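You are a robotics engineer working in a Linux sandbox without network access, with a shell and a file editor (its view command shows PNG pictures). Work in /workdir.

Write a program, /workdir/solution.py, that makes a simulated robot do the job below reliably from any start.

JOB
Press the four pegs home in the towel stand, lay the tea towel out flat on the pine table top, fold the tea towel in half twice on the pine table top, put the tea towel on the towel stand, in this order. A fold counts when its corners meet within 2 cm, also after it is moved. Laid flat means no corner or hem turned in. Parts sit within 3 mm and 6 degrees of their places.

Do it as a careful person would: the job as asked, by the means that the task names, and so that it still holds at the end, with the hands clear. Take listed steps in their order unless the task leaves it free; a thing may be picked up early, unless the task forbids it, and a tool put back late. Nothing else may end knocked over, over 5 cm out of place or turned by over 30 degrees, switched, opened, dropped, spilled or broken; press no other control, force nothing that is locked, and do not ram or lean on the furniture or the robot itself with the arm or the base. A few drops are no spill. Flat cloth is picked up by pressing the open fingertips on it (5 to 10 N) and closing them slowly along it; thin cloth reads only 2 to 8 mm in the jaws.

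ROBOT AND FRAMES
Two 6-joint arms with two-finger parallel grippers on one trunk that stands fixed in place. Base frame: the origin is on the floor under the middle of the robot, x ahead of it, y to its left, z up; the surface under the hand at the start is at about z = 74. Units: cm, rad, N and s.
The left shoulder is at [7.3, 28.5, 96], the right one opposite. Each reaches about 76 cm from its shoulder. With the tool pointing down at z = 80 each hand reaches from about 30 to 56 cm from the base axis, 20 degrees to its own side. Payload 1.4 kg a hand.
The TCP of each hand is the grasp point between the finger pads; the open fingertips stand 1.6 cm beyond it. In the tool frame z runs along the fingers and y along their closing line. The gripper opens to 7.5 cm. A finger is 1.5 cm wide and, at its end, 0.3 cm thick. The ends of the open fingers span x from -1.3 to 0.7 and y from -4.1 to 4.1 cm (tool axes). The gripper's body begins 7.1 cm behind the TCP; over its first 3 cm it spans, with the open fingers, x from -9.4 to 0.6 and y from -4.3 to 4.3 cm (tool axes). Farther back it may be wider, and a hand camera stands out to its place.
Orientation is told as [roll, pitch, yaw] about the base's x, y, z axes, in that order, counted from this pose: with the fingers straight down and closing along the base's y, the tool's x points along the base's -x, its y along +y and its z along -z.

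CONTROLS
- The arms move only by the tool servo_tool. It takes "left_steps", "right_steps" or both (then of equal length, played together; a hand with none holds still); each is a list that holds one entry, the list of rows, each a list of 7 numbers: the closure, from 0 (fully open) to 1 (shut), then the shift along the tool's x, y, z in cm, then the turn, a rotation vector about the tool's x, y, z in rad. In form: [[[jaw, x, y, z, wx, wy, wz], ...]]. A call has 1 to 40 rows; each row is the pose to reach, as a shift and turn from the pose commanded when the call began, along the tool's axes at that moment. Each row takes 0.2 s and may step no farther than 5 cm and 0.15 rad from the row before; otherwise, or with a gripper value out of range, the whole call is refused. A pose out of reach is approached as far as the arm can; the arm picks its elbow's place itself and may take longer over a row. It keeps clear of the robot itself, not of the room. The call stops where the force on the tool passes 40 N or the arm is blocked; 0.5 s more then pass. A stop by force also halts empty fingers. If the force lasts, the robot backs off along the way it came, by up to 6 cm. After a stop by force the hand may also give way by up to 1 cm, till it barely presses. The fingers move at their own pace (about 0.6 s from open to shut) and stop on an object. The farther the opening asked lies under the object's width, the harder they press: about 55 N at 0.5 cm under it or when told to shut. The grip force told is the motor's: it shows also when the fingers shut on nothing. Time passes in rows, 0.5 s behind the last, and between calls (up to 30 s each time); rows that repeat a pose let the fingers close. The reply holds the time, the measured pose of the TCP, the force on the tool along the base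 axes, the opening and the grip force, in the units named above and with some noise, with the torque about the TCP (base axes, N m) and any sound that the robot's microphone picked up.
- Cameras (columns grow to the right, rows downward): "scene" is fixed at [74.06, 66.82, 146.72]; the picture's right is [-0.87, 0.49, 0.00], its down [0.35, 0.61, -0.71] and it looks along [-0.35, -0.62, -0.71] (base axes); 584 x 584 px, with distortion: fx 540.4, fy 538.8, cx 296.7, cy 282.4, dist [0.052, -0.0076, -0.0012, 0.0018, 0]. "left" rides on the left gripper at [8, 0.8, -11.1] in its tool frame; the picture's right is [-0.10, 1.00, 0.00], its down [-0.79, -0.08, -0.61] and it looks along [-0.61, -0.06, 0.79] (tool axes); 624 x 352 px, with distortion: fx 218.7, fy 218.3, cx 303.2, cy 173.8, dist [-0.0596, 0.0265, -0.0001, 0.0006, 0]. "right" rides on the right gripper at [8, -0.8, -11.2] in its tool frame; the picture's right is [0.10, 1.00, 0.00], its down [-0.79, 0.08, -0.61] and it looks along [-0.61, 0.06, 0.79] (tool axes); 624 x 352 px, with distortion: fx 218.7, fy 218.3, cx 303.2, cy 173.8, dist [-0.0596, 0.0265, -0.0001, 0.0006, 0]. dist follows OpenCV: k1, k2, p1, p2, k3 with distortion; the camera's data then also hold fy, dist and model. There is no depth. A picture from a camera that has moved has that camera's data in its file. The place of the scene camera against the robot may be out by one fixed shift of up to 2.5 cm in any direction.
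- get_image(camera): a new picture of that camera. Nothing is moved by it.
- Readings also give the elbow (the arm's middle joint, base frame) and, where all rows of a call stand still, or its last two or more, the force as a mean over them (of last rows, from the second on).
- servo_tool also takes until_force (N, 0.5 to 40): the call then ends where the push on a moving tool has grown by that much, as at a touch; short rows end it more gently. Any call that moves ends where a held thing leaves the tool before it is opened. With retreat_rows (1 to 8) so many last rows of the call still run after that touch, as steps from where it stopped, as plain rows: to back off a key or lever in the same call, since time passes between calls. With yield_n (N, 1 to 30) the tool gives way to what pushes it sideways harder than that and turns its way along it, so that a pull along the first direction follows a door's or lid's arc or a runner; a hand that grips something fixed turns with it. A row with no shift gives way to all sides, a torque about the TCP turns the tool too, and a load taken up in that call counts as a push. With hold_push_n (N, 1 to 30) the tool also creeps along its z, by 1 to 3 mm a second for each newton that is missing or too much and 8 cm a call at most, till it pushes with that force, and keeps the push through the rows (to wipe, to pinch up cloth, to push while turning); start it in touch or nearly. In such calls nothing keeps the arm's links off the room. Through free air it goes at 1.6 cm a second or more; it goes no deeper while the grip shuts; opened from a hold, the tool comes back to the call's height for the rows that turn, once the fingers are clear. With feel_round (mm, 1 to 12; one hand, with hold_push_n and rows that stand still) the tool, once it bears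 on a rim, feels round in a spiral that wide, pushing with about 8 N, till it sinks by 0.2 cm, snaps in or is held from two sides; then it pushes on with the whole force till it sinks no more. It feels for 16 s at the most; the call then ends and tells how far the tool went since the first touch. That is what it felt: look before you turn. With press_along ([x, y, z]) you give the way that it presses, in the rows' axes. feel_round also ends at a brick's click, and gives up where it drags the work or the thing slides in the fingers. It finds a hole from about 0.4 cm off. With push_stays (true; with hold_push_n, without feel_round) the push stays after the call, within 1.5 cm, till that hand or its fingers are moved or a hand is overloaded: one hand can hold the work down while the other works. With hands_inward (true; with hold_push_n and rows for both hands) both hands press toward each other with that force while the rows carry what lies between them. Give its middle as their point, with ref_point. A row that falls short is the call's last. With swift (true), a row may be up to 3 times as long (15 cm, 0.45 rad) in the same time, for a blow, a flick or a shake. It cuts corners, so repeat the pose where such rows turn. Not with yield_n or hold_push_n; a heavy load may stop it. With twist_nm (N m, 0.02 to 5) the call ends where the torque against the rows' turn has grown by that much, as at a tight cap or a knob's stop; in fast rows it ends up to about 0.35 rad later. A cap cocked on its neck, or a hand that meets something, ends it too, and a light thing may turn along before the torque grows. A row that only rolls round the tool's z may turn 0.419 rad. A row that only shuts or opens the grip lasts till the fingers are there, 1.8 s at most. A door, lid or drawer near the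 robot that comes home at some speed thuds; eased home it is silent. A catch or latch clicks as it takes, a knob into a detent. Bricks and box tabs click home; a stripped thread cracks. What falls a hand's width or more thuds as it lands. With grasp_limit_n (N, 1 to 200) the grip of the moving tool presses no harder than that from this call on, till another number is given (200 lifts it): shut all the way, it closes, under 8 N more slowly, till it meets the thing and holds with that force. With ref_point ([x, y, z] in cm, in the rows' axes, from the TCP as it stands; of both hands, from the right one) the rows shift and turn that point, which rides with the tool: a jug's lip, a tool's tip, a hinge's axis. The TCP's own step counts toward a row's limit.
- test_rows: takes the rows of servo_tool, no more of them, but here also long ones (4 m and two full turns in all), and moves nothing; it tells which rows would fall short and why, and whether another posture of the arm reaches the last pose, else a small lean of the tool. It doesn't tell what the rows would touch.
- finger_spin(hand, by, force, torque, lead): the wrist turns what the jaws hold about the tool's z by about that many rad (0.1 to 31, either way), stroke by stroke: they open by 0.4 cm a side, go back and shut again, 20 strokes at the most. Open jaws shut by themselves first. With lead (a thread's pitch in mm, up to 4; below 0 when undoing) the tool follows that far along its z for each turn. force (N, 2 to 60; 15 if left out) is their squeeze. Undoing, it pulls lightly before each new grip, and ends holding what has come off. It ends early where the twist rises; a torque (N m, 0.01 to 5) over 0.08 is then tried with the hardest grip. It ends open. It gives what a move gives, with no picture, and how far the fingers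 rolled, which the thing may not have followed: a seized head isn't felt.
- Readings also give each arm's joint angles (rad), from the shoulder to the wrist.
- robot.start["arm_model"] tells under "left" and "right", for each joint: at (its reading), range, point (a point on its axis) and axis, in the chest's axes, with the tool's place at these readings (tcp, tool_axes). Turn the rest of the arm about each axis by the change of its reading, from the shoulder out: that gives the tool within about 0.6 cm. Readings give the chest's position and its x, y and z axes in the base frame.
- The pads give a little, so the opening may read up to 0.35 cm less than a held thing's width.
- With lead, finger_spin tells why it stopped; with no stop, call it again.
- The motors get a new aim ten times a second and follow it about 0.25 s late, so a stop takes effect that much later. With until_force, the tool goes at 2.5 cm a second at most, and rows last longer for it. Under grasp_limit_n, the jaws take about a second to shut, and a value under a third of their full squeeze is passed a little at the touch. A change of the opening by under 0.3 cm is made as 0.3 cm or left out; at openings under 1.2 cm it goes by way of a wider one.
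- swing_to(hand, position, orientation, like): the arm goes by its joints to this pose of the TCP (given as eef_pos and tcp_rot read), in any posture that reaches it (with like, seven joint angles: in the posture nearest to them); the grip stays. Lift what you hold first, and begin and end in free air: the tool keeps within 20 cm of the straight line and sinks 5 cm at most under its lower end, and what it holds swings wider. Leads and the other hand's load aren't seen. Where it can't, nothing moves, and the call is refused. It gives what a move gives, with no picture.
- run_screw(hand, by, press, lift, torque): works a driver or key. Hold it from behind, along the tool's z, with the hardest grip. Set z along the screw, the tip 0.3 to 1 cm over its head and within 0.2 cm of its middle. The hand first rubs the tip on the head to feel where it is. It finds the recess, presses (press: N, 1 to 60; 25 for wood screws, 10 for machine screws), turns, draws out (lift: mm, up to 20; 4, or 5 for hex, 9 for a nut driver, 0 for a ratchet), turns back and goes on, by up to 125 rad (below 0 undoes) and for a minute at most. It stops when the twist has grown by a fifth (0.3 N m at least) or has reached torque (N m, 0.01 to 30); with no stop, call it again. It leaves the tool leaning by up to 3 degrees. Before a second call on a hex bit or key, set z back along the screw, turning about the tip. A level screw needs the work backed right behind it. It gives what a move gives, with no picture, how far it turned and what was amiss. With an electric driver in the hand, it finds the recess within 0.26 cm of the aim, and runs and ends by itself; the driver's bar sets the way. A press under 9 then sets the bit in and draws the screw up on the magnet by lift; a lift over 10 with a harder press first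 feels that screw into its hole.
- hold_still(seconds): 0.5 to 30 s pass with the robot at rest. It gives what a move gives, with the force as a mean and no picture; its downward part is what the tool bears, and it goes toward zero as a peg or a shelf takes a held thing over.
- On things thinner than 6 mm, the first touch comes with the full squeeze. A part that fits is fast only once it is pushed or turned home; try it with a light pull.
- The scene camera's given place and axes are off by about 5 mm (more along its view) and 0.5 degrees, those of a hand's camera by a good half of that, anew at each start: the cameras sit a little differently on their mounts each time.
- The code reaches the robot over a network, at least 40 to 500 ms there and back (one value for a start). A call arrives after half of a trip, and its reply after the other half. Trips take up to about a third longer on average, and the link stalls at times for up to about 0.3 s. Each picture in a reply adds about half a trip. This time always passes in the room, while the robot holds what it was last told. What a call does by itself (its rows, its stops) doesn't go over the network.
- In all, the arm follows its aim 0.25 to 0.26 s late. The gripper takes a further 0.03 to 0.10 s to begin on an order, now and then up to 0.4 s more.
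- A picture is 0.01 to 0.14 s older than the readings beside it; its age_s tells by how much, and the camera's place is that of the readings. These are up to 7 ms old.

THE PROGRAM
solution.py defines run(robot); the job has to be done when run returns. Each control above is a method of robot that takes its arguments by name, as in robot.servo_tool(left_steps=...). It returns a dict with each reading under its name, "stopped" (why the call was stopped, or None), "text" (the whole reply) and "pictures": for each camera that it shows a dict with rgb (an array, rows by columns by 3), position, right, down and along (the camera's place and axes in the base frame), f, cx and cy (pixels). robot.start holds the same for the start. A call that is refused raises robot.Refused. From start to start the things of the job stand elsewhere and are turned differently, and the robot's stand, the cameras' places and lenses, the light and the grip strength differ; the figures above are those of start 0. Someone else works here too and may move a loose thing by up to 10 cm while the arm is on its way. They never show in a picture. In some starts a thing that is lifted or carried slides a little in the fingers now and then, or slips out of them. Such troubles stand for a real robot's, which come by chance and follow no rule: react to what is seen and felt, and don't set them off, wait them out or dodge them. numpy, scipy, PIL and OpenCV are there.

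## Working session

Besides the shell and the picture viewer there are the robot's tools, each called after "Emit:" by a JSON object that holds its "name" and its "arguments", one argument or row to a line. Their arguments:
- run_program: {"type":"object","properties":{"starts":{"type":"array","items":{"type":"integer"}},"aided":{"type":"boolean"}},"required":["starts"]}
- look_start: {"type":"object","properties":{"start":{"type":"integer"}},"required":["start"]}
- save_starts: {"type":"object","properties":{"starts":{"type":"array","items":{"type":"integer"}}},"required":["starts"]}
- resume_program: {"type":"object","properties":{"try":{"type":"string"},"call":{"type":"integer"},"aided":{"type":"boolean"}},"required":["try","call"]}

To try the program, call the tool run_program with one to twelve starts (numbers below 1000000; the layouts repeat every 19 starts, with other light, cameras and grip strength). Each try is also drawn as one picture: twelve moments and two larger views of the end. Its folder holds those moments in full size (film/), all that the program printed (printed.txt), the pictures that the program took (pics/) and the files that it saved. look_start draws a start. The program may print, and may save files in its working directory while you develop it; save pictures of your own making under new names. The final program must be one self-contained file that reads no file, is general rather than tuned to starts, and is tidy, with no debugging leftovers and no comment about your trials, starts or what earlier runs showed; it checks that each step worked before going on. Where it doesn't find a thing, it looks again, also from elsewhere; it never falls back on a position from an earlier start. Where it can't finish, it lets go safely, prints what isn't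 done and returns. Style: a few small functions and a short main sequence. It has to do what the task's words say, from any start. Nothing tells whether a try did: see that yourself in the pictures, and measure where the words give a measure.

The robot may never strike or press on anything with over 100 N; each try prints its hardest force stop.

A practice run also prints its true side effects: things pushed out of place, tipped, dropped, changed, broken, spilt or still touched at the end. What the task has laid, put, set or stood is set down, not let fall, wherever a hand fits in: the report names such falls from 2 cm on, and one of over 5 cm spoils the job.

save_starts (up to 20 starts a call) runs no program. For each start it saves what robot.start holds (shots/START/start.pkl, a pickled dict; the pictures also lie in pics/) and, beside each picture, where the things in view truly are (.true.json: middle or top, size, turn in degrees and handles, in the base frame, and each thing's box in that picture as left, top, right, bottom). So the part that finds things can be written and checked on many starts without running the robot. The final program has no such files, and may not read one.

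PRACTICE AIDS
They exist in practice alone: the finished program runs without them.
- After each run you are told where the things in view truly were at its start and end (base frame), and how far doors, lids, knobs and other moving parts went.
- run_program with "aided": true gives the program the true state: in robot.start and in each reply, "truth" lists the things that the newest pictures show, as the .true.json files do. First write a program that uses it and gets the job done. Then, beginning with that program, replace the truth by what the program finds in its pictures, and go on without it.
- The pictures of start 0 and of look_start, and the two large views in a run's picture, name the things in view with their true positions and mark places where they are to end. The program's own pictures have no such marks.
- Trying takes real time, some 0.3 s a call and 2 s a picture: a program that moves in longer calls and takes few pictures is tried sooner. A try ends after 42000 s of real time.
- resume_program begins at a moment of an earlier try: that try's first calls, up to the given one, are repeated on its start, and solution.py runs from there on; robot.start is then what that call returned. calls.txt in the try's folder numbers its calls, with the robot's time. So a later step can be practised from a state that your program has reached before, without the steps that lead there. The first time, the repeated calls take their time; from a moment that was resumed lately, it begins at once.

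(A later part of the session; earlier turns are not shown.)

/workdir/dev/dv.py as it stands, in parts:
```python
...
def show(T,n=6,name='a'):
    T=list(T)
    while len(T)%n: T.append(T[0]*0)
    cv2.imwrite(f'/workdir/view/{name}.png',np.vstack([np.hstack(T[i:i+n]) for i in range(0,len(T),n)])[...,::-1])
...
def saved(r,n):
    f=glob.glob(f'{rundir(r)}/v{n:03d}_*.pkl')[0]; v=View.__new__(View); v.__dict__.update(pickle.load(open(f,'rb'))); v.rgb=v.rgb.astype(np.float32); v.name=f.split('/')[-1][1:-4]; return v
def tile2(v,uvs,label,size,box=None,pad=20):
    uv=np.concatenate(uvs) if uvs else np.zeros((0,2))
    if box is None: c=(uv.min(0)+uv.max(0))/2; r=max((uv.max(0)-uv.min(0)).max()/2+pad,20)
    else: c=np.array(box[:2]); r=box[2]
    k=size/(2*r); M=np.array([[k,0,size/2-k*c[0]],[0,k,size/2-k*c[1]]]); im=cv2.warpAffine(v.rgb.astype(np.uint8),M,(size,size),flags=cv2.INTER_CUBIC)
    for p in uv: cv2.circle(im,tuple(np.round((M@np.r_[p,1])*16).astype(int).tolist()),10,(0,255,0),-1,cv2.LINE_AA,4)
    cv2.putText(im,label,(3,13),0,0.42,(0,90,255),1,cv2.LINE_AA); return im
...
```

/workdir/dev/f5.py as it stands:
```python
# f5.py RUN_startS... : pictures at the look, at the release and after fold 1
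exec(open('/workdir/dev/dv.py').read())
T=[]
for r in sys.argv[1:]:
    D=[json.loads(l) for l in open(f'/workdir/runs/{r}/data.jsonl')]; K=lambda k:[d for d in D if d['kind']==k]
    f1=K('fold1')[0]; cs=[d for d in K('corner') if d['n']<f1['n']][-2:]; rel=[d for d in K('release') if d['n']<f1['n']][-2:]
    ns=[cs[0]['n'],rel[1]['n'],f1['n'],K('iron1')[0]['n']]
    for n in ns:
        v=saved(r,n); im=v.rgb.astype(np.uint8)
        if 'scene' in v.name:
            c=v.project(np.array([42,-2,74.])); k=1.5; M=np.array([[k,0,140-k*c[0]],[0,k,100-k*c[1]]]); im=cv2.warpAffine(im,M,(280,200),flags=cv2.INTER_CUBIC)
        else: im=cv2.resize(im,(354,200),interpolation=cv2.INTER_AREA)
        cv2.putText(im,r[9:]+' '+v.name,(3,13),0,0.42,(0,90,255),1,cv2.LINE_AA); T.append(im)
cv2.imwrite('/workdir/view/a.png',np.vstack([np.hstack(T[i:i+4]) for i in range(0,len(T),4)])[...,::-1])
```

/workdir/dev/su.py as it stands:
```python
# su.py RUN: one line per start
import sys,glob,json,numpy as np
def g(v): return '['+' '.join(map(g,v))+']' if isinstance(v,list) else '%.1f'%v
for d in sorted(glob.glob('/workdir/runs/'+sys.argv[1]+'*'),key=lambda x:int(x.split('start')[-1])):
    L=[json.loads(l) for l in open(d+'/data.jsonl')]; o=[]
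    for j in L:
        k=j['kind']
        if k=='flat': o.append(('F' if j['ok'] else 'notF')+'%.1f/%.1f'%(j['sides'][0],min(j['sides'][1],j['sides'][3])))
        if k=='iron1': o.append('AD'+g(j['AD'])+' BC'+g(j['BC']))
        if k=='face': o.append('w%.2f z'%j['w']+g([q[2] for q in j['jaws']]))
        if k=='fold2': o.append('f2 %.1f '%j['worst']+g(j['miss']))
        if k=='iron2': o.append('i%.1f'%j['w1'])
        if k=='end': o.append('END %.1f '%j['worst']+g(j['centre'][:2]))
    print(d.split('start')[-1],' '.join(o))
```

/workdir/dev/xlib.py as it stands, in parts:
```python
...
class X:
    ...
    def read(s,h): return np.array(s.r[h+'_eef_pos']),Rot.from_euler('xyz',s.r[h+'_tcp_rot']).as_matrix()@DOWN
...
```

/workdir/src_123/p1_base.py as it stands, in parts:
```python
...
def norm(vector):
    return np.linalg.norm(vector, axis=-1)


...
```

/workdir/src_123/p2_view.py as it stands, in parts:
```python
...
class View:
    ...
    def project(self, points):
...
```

```bash
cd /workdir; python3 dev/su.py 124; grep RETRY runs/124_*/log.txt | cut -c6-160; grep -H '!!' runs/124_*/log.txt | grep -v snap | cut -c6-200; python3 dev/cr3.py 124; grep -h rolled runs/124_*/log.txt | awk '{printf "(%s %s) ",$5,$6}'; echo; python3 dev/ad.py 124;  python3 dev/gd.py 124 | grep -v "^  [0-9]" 
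```

```text
192 w0.18 z[-2.2] w0.18 z[-1.4] F33.2/39.4 w0.16 z[-1.7] w0.18 z[-1.6] AD[-0.0 -0.2 0.2] BC[0.8 -0.1 0.2] w0.25 z[-2.7 -2.4] f2 1.1 [[0.7 -0.4 0.3] [0.3 0.0 -0.1] [-0.3 -0.0 0.1] [0.6 0.0 0.3]] i1.1 w0.41 z[-2.3 -1.8 -2.5 -2.0] i0.9 END 0.9 [1.3 0.4]
193 w0.18 z[-2.5] w0.15 z[-0.8] F33.5/39.5 w0.15 z[-1.9] w0.18 z[-1.3] AD[-1.5 -0.5 0.0] BC[0.3 -0.3 0.2] w0.15 z[-1.9 1.1] AD[-0.8 0.1 0.0] BC[0.1 0.1 0.3] w0.30 z[-2.7 -0.8] f2 1.8 [[-0.5 -0.8 0.3] [0.0 -0.3 -0.1] [-0.0 0.3 0.1] [-0.6 1.1 0.5]] i1.7 w0.41 z[-2.7 -0.9 -1.1 -1.4] i1.9 END 1.9 [2.1 -0.6]
194 w0.17 z[-2.1] w0.17 z[-1.3] F33.5/39.3 w0.16 z[-1.3] w0.19 z[-1.7] AD[-0.1 1.5 0.4] BC[1.4 0.5 0.7] w0.26 z[-2.6 -0.8] f2 1.9 [[0.4 -0.6 1.3] [0.4 0.5 -0.1] [-0.4 -0.5 0.1] [1.2 0.4 0.2]] i1.9 w0.36 z[-1.7 -0.2 -1.6 0.1] i2.0 END 2.0 [1.5 -0.8]
195 w0.17 z[-2.1] w0.17 z[-1.3] F33.5/39.1 w0.17 z[-1.5] w0.20 z[-1.8] AD[0.2 0.3 0.1] BC[0.4 0.9 0.8] w0.23 z[-2.4 -1.6] f2 1.0 [[0.5 0.1 0.5] [0.3 -0.3 -0.1] [-0.3 0.3 0.1] [0.5 0.6 0.3]] i1.0 w0.43 z[-2.2 -1.5 -2.1 -1.6] i1.0 END 1.0 [0.8 1.1]
196 w0.17 z[-1.7] w0.17 z[-1.1] F33.5/39.6 w0.19 z[-1.6] w0.19 z[-1.4] AD[-0.2 0.3 0.2] BC[0.2 0.6 0.4] w0.25 z[-3.1 -2.3] f2 1.9 [[-0.1 0.2 0.3] [0.3 -0.1 0.0] [-0.3 0.1 0.0] [-0.2 1.7 0.3]] i1.9 w0.40 z[-2.8 -1.6 -2.1 -1.6] i1.9 END 1.9 [1.1 0.8]
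197 w0.16 z[-1.7] w0.16 z[-0.9] F33.4/39.4 w0.16 z[-1.6] w0.16 z[-1.9] AD[-0.2 -0.4 0.1] BC[-0.9 -0.4 1.5] w0.24 z[-2.6 -2.4] f2 1.1 [[0.4 -0.5 0.3] [0.0 0.4 -0.1] [-0.0 -0.4 0.1] [-0.2 0.3 0.1]] i1.0 w0.40 z[-2.3 -1.4 -2.2 -2.3] i1.2 END 1.2 [1.1 0.2]
198 w0.15 z[-1.4] w0.15 z[-1.2] F33.7/39.6 w0.17 z[-0.9] w0.19 z[-1.7] AD[-0.7 -0.2 0.0] BC[7.0 0.8 1.5] w0.25 z[-2.7 -2.3] f2 1.2 [[0.6 -0.7 0.4] [0.1 -0.3 -0.1] [-0.1 0.3 0.1] [0.1 0.0 0.2]] i1.3 w0.42 z[-3.2 -1.9 -2.5 -2.8] i1.5 END 1.5 [-0.5 1.1]
199 w0.17 z[-2.1] w0.17 z[-1.0] F33.5/39.5 w0.17 z[-1.4] w0.20 z[-1.5] AD[0.3 0.2 0.1] BC[0.9 0.5 0.8] w0.26 z[-2.6 -1.6] f2 1.0 [[0.2 -0.3 0.5] [0.4 0.1 -0.1] [-0.4 -0.1 0.1] [0.5 -0.1 0.4]] i1.0 w0.40 z[-2.3 -1.3 -2.3 -1.8] i1.1 END 1.1 [0.5 -0.4]
200 w0.16 z[-1.8] w0.18 z[-1.3] F33.5/39.2 w0.20 z[-1.7] w0.18 z[-2.2] AD[-1.1 -1.0 0.2] BC[0.2 -0.3 0.6] w0.26 z[-2.3 -2.5] f2 1.7 [[0.5 -0.4 0.5] [-0.0 0.1 -0.1] [0.0 -0.1 0.1] [-0.5 1.0 0.2]] i1.6 w0.40 z[-2.9 -2.0 -2.4 -2.4] i1.8 END 1.8 [1.0 0.7]
201 w0.17 z[-2.1] w0.14 z[-1.0] notF33.5/32.9 w0.17 z[-2.1] w0.17 z[-1.6] F33.4/39.0 w0.17 z[-1.6] w0.17 z[-1.7] AD[-0.1 0.2 0.2] BC[0.6 0.6 0.1] w0.24 z[-2.5 -1.7] f2 1.2 [[-0.3 0.5 0.5] [0.4 -0.2 -0.1] [-0.4 0.2 0.1] [-0.2 0.7 0.3]] i1.1 w0.42 z[-2.4 -1.5 -2.1 -1.9] i1.2 END 1.2 [0.7 -1.4]
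202 w0.19 z[-2.3] w0.16 z[-1.2] F32.9/39.2 w0.19 z[-1.7] w0.19 z[-1.3] AD[-0.3 -0.2 0.1] BC[0.5 0.2 0.5] w0.24 z[-2.5 -1.6] f2 1.0 [[0.4 -0.6 0.3] [0.1 -0.0 -0.1] [-0.1 0.0 0.1] [0.1 0.4 0.3]] i1.0 w0.41 z[-2.5 -1.5 -2.1 -2.0] i1.0 END 1.0 [0.7 0.9]
203 w0.19 z[-2.0] w0.15 z[-1.2] F33.4/39.4 w0.17 z[-1.2] w0.15 z[-1.8] AD[-0.7 1.2 1.5] BC[1.2 0.4 0.4] w0.27 z[-2.6 0.1] f2 2.4 [[0.6 -0.6 2.2] [0.5 0.1 -0.1] [-0.5 -0.1 0.1] [1.0 0.4 0.2]] i2.0 w0.42 z[-3.5 -0.7 -2.2 -1.1] i2.1 END 2.1 [-0.2 -0.4]
124_start193/log.txt: 956.6 c550 p138 RETRY left behind [0.21, 2.39, 0.0]
124_start192/log.txt: 677.6 c468 p114   !! servo_tool None stopped in row 5 (left hand): the force on the tool passed its limit at 42 N (the readings are from after the stop); the commanded pose 
124_start197/log.txt: 628.8 c457 p114   !! right hand out of reach, approached as far as the arm can row 1 (row 1: the arm can't take that pose from this posture; short by 0.0 cm and 0.052 rad)
     look: Lb  Ax  Az  Ay  Bx Bz | rel: Lb Ax Az Dmove| f1 Lb AD | pressed Lb AD sum | f2
192  20.8  13.9  13.1  -1.2  10.9  13.2 |  18.4   2.6   3.1   0.8  -1.8 |   0.4 |  19.1  -0.2  38.3 |  -0.4
193  20.1  10.7  12.9  -0.9  10.3  13.9 |  18.3   1.3   3.1   1.5  -1.8 |  -1.0 |  18.4  -1.4  38.2 |  -1.8
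194  19.6  12.7  13.7  -0.2  14.2  11.7 |  15.7   2.5   3.2   0.7  -2.7 |   0.2 |  18.0  -0.9  36.8 |  -1.0
195  20.1  11.6  13.5  -1.8  12.7  12.1 |  17.7   3.6   3.3   0.4  -3.4 |   0.7 |  18.9  -0.0  37.8 |  -0.5
196  19.7  11.2  13.1   0.0   9.6  13.4 |  18.4   2.8   2.9   1.6  -1.3 |   0.1 |  18.6  -0.6  37.7 |  -1.5
197  19.0  11.7  13.6  -2.4   9.4  12.8 |  18.1   2.3   3.4   1.3  -3.5 |   0.0 |  19.1  -0.2  38.3 |  -0.8
198  20.1  13.2  13.4  -1.8  13.6  12.3 |  17.6   2.6   3.1   0.9  -4.4 |  -0.4 |  18.4  -0.6  37.3 |  -0.7
199  20.0  12.4  13.3  -1.3  12.9  12.8 |  17.5   3.1   2.9   0.9  -3.5 |   0.7 |  19.3   0.1  38.5 |  -0.2
200  20.4  13.0  14.0  -1.5  11.6  13.4 |  18.4   2.9   3.7   0.8  -1.0 |  -0.9 |  18.7  -0.9  38.3 |  -1.4
201  19.2  11.7  13.2  -1.9  10.2  12.7 |  18.4   2.3   2.9   0.9  -1.7 |   0.4 |  19.3  -0.1  38.7 |  -0.2
202  20.1  12.2  13.2  -1.0   9.7  12.9 |  18.3   2.9   2.7   0.9  -1.5 |  -0.0 |  18.8  -0.5  38.0 |  -1.0
203  18.2   9.8  13.5  -0.7  14.5  12.5 |  15.3   1.4   3.3   0.4  -2.0 |  -0.3 |  17.1  -1.2  35.5 |  -1.0
[19.77 12.   13.38 -1.23 11.63 12.81 17.67  2.53  3.13  0.92 -2.38 -0.01 18.63 -0.54 37.79 -0.87]
[0.68 1.08 0.29 0.7  1.79 0.59 1.03 0.64 0.26 0.35 1.03 0.55 0.59 0.46 0.87 0.49]
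12 [ 0.5   0.46 -0.2  -0.53 -0.59  0.24  0.8   0.53 -0.24  0.32 -0.1   0.44  1.    0.79  0.94  0.48]
14 [ 0.59  0.42 -0.24 -0.46 -0.69  0.47  0.89  0.37 -0.16  0.48  0.07  0.15  0.94  0.54  1.    0.21]
15 [ 0.03  0.4   0.05 -0.5   0.22 -0.51 -0.03  0.42 -0.21 -0.49 -0.47  0.78  0.48  0.82  0.21  1.  ]
(14.8 13.65) (14.8 13.83) (14.85 13.6) (14.84 13.86) (14.73 13.86) (14.91 13.73) (14.91 13.81) (14.89 13.86) (14.88 13.88) (14.73 13.71) (14.82 13.54) (14.86 13.73) 
D-A (fold2 along, left): after fold1 | before scoop | in jaws(-z,x) | at release | after | ironed | stack jaws | end      C-B: fold1 | f2 | ironed | end    AD-BC: f2 | ironed | end
192 -0.2  0.0 | -0.1  0.3 |  0.4  0.6 |  0.3  0.5 | -0.1  0.4 | -0.2  0.4 |  0.1  0.5 |  0.0  0.3   # -0.1 -0.8 | -0.6 -0.1 | -0.6 -0.1 | -0.4  0.2   #  0.7 -0.2 |  0.6 -0.1 |  0.6  0.2 |
193 -0.5  1.5 |  0.4  0.7 |  1.9  1.7 |  2.0 -0.7 | -0.0  1.8 | -0.1  1.7 |  0.4  2.0 | -0.2  1.8   # -0.3 -0.3 | -0.1  0.6 | -0.1  0.7 | -0.2  0.7   # -0.6  0.2 | -0.7  0.2 | -0.7  0.3 |
194  1.5  0.1 |  1.5  0.3 |  1.8  0.5 |  1.8  0.5 |  0.9  1.0 |  1.3  1.0 |  1.5  1.1 |  0.9  1.4   #  0.5 -1.4 | -0.7 -1.0 | -0.7 -1.0 | -0.1 -1.1   #  0.8 -0.1 |  0.8 -0.3 |  1.1 -0.0 |
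195  0.3 -0.2 |  0.1  0.0 |  0.8  0.2 |  0.8  0.2 |  0.1  0.5 |  0.2  0.5 |  0.3  0.7 |  0.0  0.7   #  0.9 -0.4 | -0.7  0.6 | -0.6  0.7 | -0.9  0.3   #  0.5  0.3 |  0.4  0.3 |  0.4  0.3 |
196  0.3  0.2 |  0.3  0.5 |  0.8  0.7 |  0.8  0.7 | -0.1  1.5 |  0.0  1.4 |  0.3  1.9 | -0.5  1.5   #  0.6 -0.2 | -0.6  0.3 | -0.6  0.3 | -0.5  0.2   # -0.2  0.9 | -0.2  1.0 | -0.4  0.8 |
197 -0.4  0.2 | -0.2  0.3 |  0.2  0.4 |  0.2  0.5 | -0.6  0.8 | -0.5  0.7 | -0.4  0.8 | -0.8  0.5   # -0.4  0.9 | -0.0 -0.8 | -0.0 -0.8 | -0.0 -1.0   #  0.1 -0.1 |  0.1 -0.1 |  0.4 -0.1 |
198 -0.2  0.7 |  0.0  0.7 |  0.4  0.7 |  0.3  0.7 | -0.5  0.7 | -0.6  0.8 | -0.2  1.2 | -0.8  1.1   #  0.8 -7.0 | -0.2  0.6 | -0.2  0.6 | -0.6  0.3   #  0.3 -0.3 |  0.3 -0.4 |  0.2 -0.5 |
199  0.2 -0.3 |  0.1 -0.2 |  1.0 -0.1 |  0.9 -0.0 |  0.3  0.2 |  0.4  0.2 |  0.4  0.3 |  0.3  0.4   #  0.5 -0.9 | -0.9 -0.3 | -0.8 -0.3 | -0.6 -0.3   #  0.4 -0.2 |  0.4 -0.2 |  0.7 -0.1 |
200 -1.0  1.1 | -0.6  1.3 | -0.3  1.5 | -0.2  1.5 | -0.9  1.4 | -0.9  1.4 | -0.4  1.7 | -1.1  1.5   # -0.3 -0.2 |  0.1 -0.2 |  0.2 -0.1 |  0.0  0.1   # -0.0  0.3 | -0.0  0.3 | -0.0  0.4 |
201  0.2  0.1 |  0.2  0.0 |  0.8 -0.2 |  0.8 -0.1 |  0.1  0.2 |  0.2  0.1 |  0.4  0.3 | -0.0  0.5   #  0.6 -0.6 | -0.9  0.5 | -0.8  0.6 | -0.9  0.3   # -0.2  0.6 | -0.3  0.5 |  0.1  0.7 |
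202 -0.2  0.3 |  0.0  0.5 |  0.9  0.7 |  0.8  0.7 | -0.3  1.0 | -0.2  1.0 | -0.0  1.0 | -0.4  0.9   #  0.2 -0.5 | -0.2  0.0 | -0.3  0.0 | -0.2  0.0   #  0.2 -0.1 |  0.2 -0.1 |  0.3 -0.0 |
203  1.2  0.7 |  2.0  0.6 |  2.7  0.5 |  2.7  0.5 |  0.4  1.0 |  1.2  0.9 |  1.8  1.8 |  0.8  1.7   #  0.4 -1.2 | -1.1 -0.3 | -1.1 -0.3 | -0.8 -0.3   #  0.8 -0.1 |  0.8 -0.4 |  0.9 -0.8 |
left 25 depth quantiles [-1.91 -1.69 -1.32 -1.21 -0.92]
[  2.06   1.88   0.38 -30.07  -1.41] [0.15 0.15 0.42 4.04 0.33] [-0.05 -0.2  -0.15 -0.72  1.  ]
    1.5 1.9 4 [  1.82   1.67   0.82 -27.23  -1.39] worst -1.23
    1.9 2.05 9 [  1.99   1.83   0.42 -29.43  -1.43] worst -0.91
    2.05 2.2 9 [  2.15   1.94   0.17 -31.52  -1.37] worst -0.8
    2.2 2.35 3 [  2.29   2.1    0.33 -31.41  -1.51] worst -1.02
    2.35 3 0 [nan nan nan nan nan] worst 
right 25 depth quantiles [-2.28 -2.09 -1.69 -1.55 -1.21]
[ 2.04  2.07 -0.08 58.38 -1.76] [0.17 0.22 0.15 3.8  0.38] [-0.55 -0.36  0.53  0.68  1.  ]
    1.5 1.9 7 [ 1.82  1.83  0.07 62.36 -1.45] worst -0.86
    1.9 2.05 8 [ 2.    2.03 -0.14 58.95 -1.75] worst -1.41
    2.05 2.2 5 [ 2.15  2.2  -0.18 53.82 -2.1 ] worst -1.82
    2.2 2.35 4 [ 2.24  2.35 -0.12 56.9  -1.86] worst -1.56
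    2.35 3 1 [ 2.4   2.4  -0.1  54.74 -2.08] worst -2.08/workdir/dev/gd.py:19: RuntimeWarning: Mean of empty slice.
  s=(X[:,0]>=lo)&(X[:,0]<hi); print('   ',lo,hi,s.sum(),X[s].mean(0),'worst',X[s,4].max() if s.any() else '')
numpy/_core/_methods.py:136: RuntimeWarning: invalid value encountered in divide
  ret = um.true_divide(
```

```bash
cd /workdir && python3 dev/f5.py 124_start198 124_start194 124_start203 124_start192; python3 dev/f1.py 124 | cut -c1-150 | head -15; python3 - <<'E'
import json
for s in (198,194,203,192,197):
    for l in open(f'/workdir/runs/124_start{s}/data.jsonl'):
        d=json.loads(l)
        if d['kind']=='release' and len(d['which'])<=2 and d['n']<135 and ('A' in d['which'] and d['side']=='left' or 'B' in d['which'] and 'A' not in d['which']): print(s,d['side'],d['which'],d['jaws'],d['h'],d['miss'],d['t'],d['lean'])
E
```

```text
        D@look    found-D   A-D@look | Dmove     A-near@rel | AD f1     iron      pressed   f2 | Cmove  B-C f1  f2 | crs
192 29.1 -7.0 | -0.4 -0.6 | 13.9 -1.2 |  0.8 -0.2 |  3.8 -0.4 |  0.4 -0.3 | -0.0 -0.2 | -0.3 -0.2 | -0.4 | -1.8  0.0 |  0.4 -0.1 |  0.1 | 71.8
193 30.4 -6.9 | -0.4  0.6 | 10.7 -0.9 |  1.5 -0.2 |  3.2 -1.5 | -1.0 -0.5 | -1.5 -0.5 | -1.5 -0.5 | -1.8 | -1.8  0.1 |  0.3 -0.3 | -0.6 | 70.0
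194 32.6 -8.7 | -1.0  1.4 | 12.7 -0.2 |  0.7 -0.1 |  4.2 -0.9 |  0.2  1.4 | -0.1  1.5 | -0.9  1.3 | -1.0 | -2.7  0.0 |  1.4  0.5 |  1.0 | 67.0
195 30.3 -5.4 | -0.6 -0.3 | 11.6 -1.8 |  0.4 -0.2 |  4.7 -0.1 |  0.7  0.1 |  0.2  0.3 | -0.0  0.1 | -0.5 | -3.4 -0.0 |  0.3  1.0 | -0.6 | 67.2
196 30.1 -6.9 | -0.2 -0.6 | 11.2  0.0 |  1.6 -0.2 |  4.6  0.2 |  0.1  0.3 | -0.2  0.3 | -0.6  0.1 | -1.5 | -1.3  0.0 |  0.1  0.5 | -0.3 | 69.0
197 30.5 -5.7 | -0.2 -0.1 | 11.7 -2.4 |  1.3  0.0 |  3.7 -0.5 |  0.0 -0.4 | -0.2 -0.4 | -0.2 -0.3 | -0.8 | -3.6  0.3 | -1.1 -0.4 |  0.8 | 69.9
198 30.8 -8.3 | -0.5 -0.4 | 13.2 -1.8 |  0.9 -0.4 |  4.0 -0.4 | -0.4 -0.6 | -0.7 -0.2 | -0.7 -0.2 | -0.7 | -4.5 -0.1 |  6.9  0.6 | -0.6 | 69.2
199 28.5 -6.4 | -0.5 -0.4 | 12.4 -1.3 |  0.9 -0.2 |  4.6 -0.2 |  0.7  0.1 |  0.3  0.2 |  0.2  0.2 | -0.2 | -3.8  0.1 |  0.8  0.6 |  0.3 | 69.7
200 29.3 -8.5 |  0.1 -0.2 | 13.0 -1.5 |  0.9 -0.1 |  3.6 -0.7 | -0.9 -1.2 | -1.1 -1.0 | -1.0 -1.0 | -1.4 | -1.1 -0.1 |  0.2 -0.3 |  0.2 | 70.1
201 29.5 -7.6 | -0.4  0.1 | 11.7 -1.9 |  0.9 -0.2 |  3.6 -0.7 |  0.4  0.0 | -0.1  0.2 | -0.1  0.2 | -0.2 | -1.7 -0.3 |  0.3  0.5 | -0.5 | 70.5
202 29.9 -6.4 | -0.7 -0.3 | 12.2 -1.0 |  0.9  0.0 |  4.6 -0.2 | -0.0 -0.2 | -0.3 -0.2 | -0.5 -0.2 | -1.0 | -1.5  0.1 |  0.4  0.3 | -0.0 | 71.3
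203 30.6 -5.1 | -2.1  1.0 |  9.8 -0.7 |  0.4 -0.4 |  3.8 -0.5 | -0.3  1.0 | -0.7  1.2 | -1.3  1.7 | -1.0 | -2.0 -0.2 |  1.0  0.2 |  0.3 | 69.0
mean [30.13 -6.91 -0.57  0.01 12.   -1.23  0.93 -0.17  4.02 -0.48 -0.01 -0.03 -0.37  0.1  -0.57  0.08 -0.87 -2.43 -0.    0.94  0.25  0.01 69.55]
sd   [0.99 1.14 0.52 0.6  1.08 0.7  0.35 0.13 0.47 0.41 0.55 0.66 0.52 0.67 0.5  0.7  0.49 1.06 0.14 1.9  0.43 0.52 1.36]
198 right BC [[-0.48, 0.34, -1.1], [3.03, -3.79, -1.79]] 1.78 [-0.01, 0.18, -0.02] 65 41
198 left AD [[0.19, 0.14, -1.59], [-1.32, -3.35, -0.04]] 1.77 [0.12, -0.1, -0.03] 21 31
194 right BC [[0.2, -0.07, -1.36], [2.5, -2.94, -1.07]] 1.69 [0.09, 0.16, -0.11] 65 40
194 left AD [[0.07, 0.32, -1.6], [-2.14, -2.48, 0.52]] 1.77 [0.15, -0.2, -0.03] 18 31
203 right BC [[-0.07, 0.11, -1.18], [2.02, -2.19, -0.34]] 1.7 [0.05, 0.16, -0.1] 69 39
203 left AD [[-0.27, 0.09, -1.81], [-1.8, -1.91, 0.87]] 1.8 [0.04, -0.07, 0.0] 21 31
192 right BC [[0.03, 0.35, -1.97], [2.22, -2.03, -0.31]] 1.8 [0.0, 0.12, -0.0] 68 41
192 left AD [[0.41, -0.01, -1.45], [-0.84, -3.68, -0.04]] 1.97 [0.26, -0.36, 0.17] 24 31
197 right BC [[0.21, 0.76, -1.74], [3.0, -1.0, -0.8]] 1.7 [0.03, 0.4, -0.1] 66 45
197 left AD [[-0.35, 0.15, -1.87], [-1.25, -3.45, -0.03]] 1.82 [0.05, -0.21, 0.02] 17 33
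```

View /workdir/view/a.png

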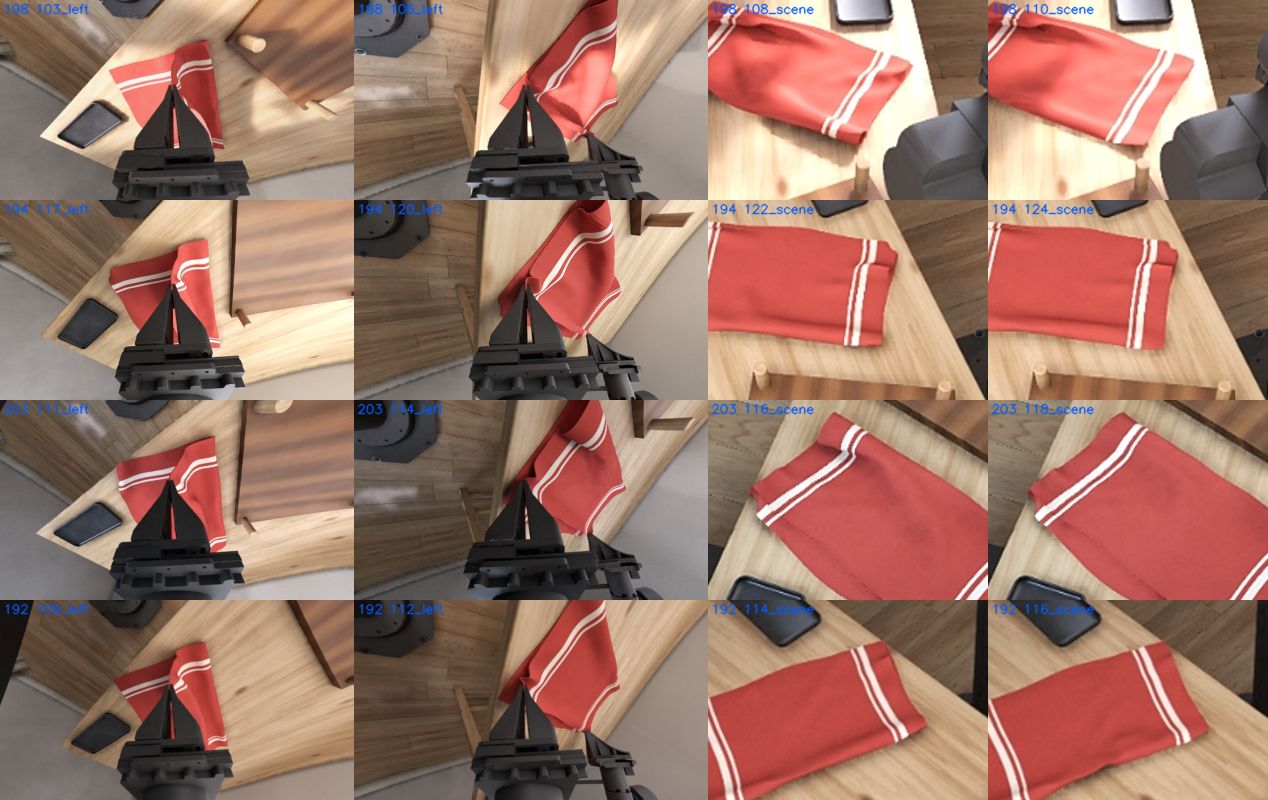

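```bash
cd /workdir && cat > dev/dc.py <<'E'
# dc.py K RUN_startS...: the corner K (3 = D) from the flat picture to fold 1
exec(open('/workdir/dev/dv.py').read())
T=[]; k=int(sys.argv[1])
for r in sys.argv[2:]:
    D=[json.loads(l) for l in open(f'/workdir/runs/{r}/data.jsonl')]; K=lambda k:[d for d in D if d['kind']==k]
    f1=K('fold1')[0]; fl=K('flat')[-1]; cs=[d for d in K('corner') if d['n']<f1['n']][-2:]
    sl=[d['n'] for d in K('slide') if fl['n']<d['n']<f1['n'] and norm(np.array(d['asked'][0]))>5]
    fa=[d['n']-1 for d in K('face') if fl['n']<d['n']<f1['n']][-1:]
    for n in ([fl['n']]+sl+fa)[-5:]+[cs[0 if k==3 else 1]['n']]:
        v=saved(r,n); c=np.array([t for t in v.truth if t['name']=='tea towel'][0]['own_corners']); uv=v.project(c[k:k+1])
        T.append(tile2(v,[uv],r[9:]+' %d z%.1f'%(n,c[k,2]-74),200,(*uv[0],45)))
show(T,6)
E
python3 dev/dc.py 3 124_start194 124_start203 124_start193 121_start176 121_start175 124_start192
```

```text
(no output)
```

View /workdir/view/a.png

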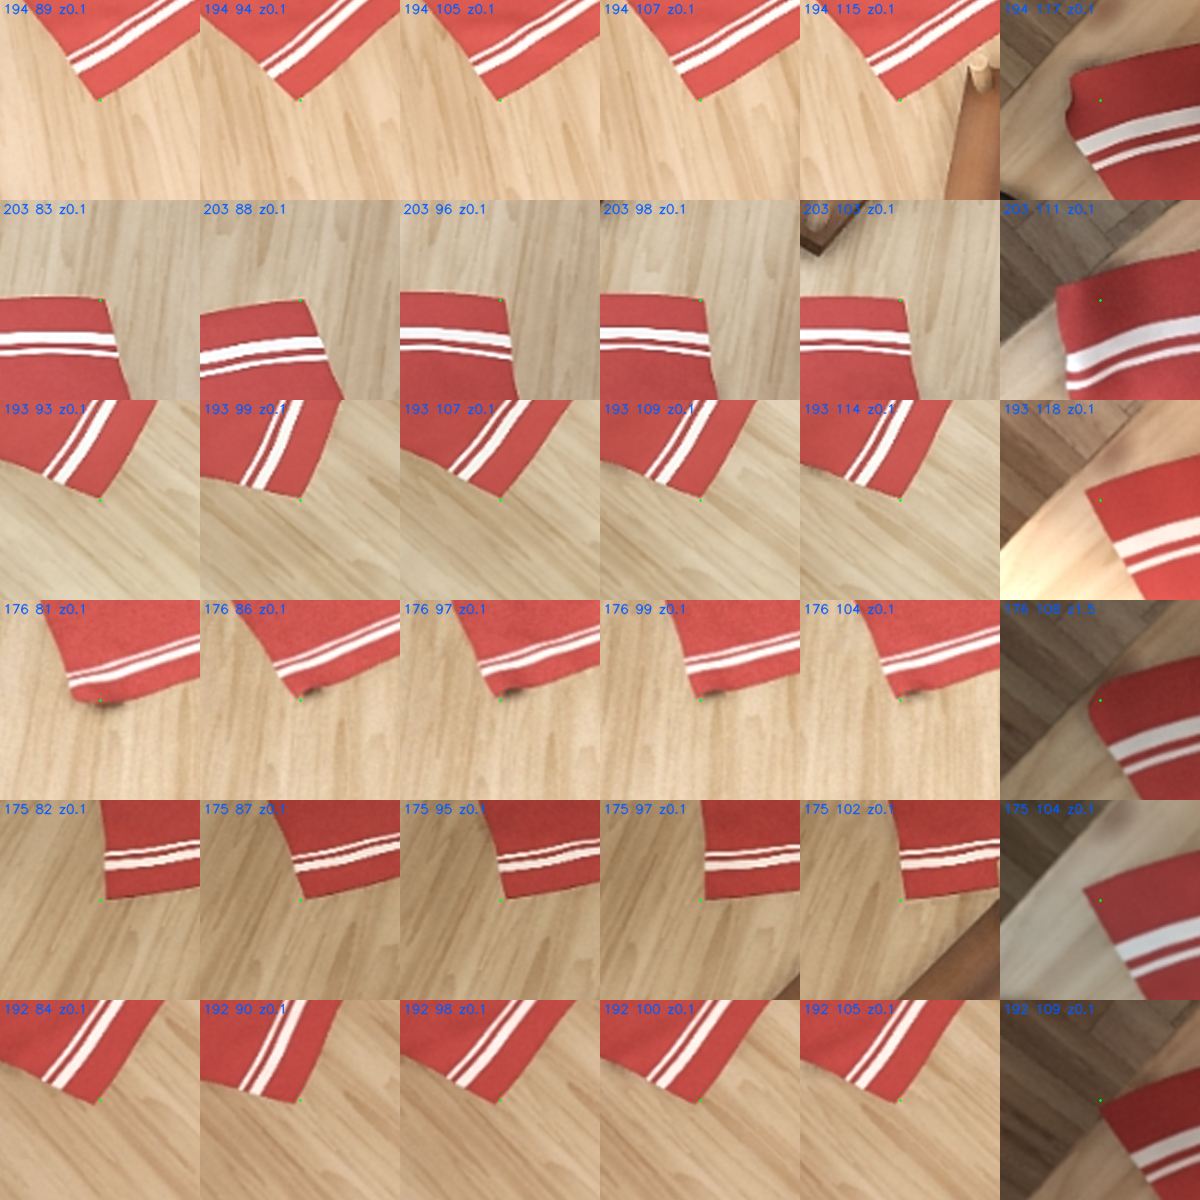

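```bash
cd /workdir; ls; wc -l src/*
```

```text
__pycache__
build.sh
dev
pics
runs
shots
solution.py
src
src_108
src_114
src_119
src_120
src_121
src_123
start0
view
   92 src/p1_base.py
  102 src/p2_view.py
  148 src/p3_find.py
   95 src/p4_cloth.py
  214 src/p5_arm.py
   87 src/p6_cell.py
  227 src/p7_pegs.py
  511 src/p8_towel.py
   51 src/p9_main.py
 1527 total
```

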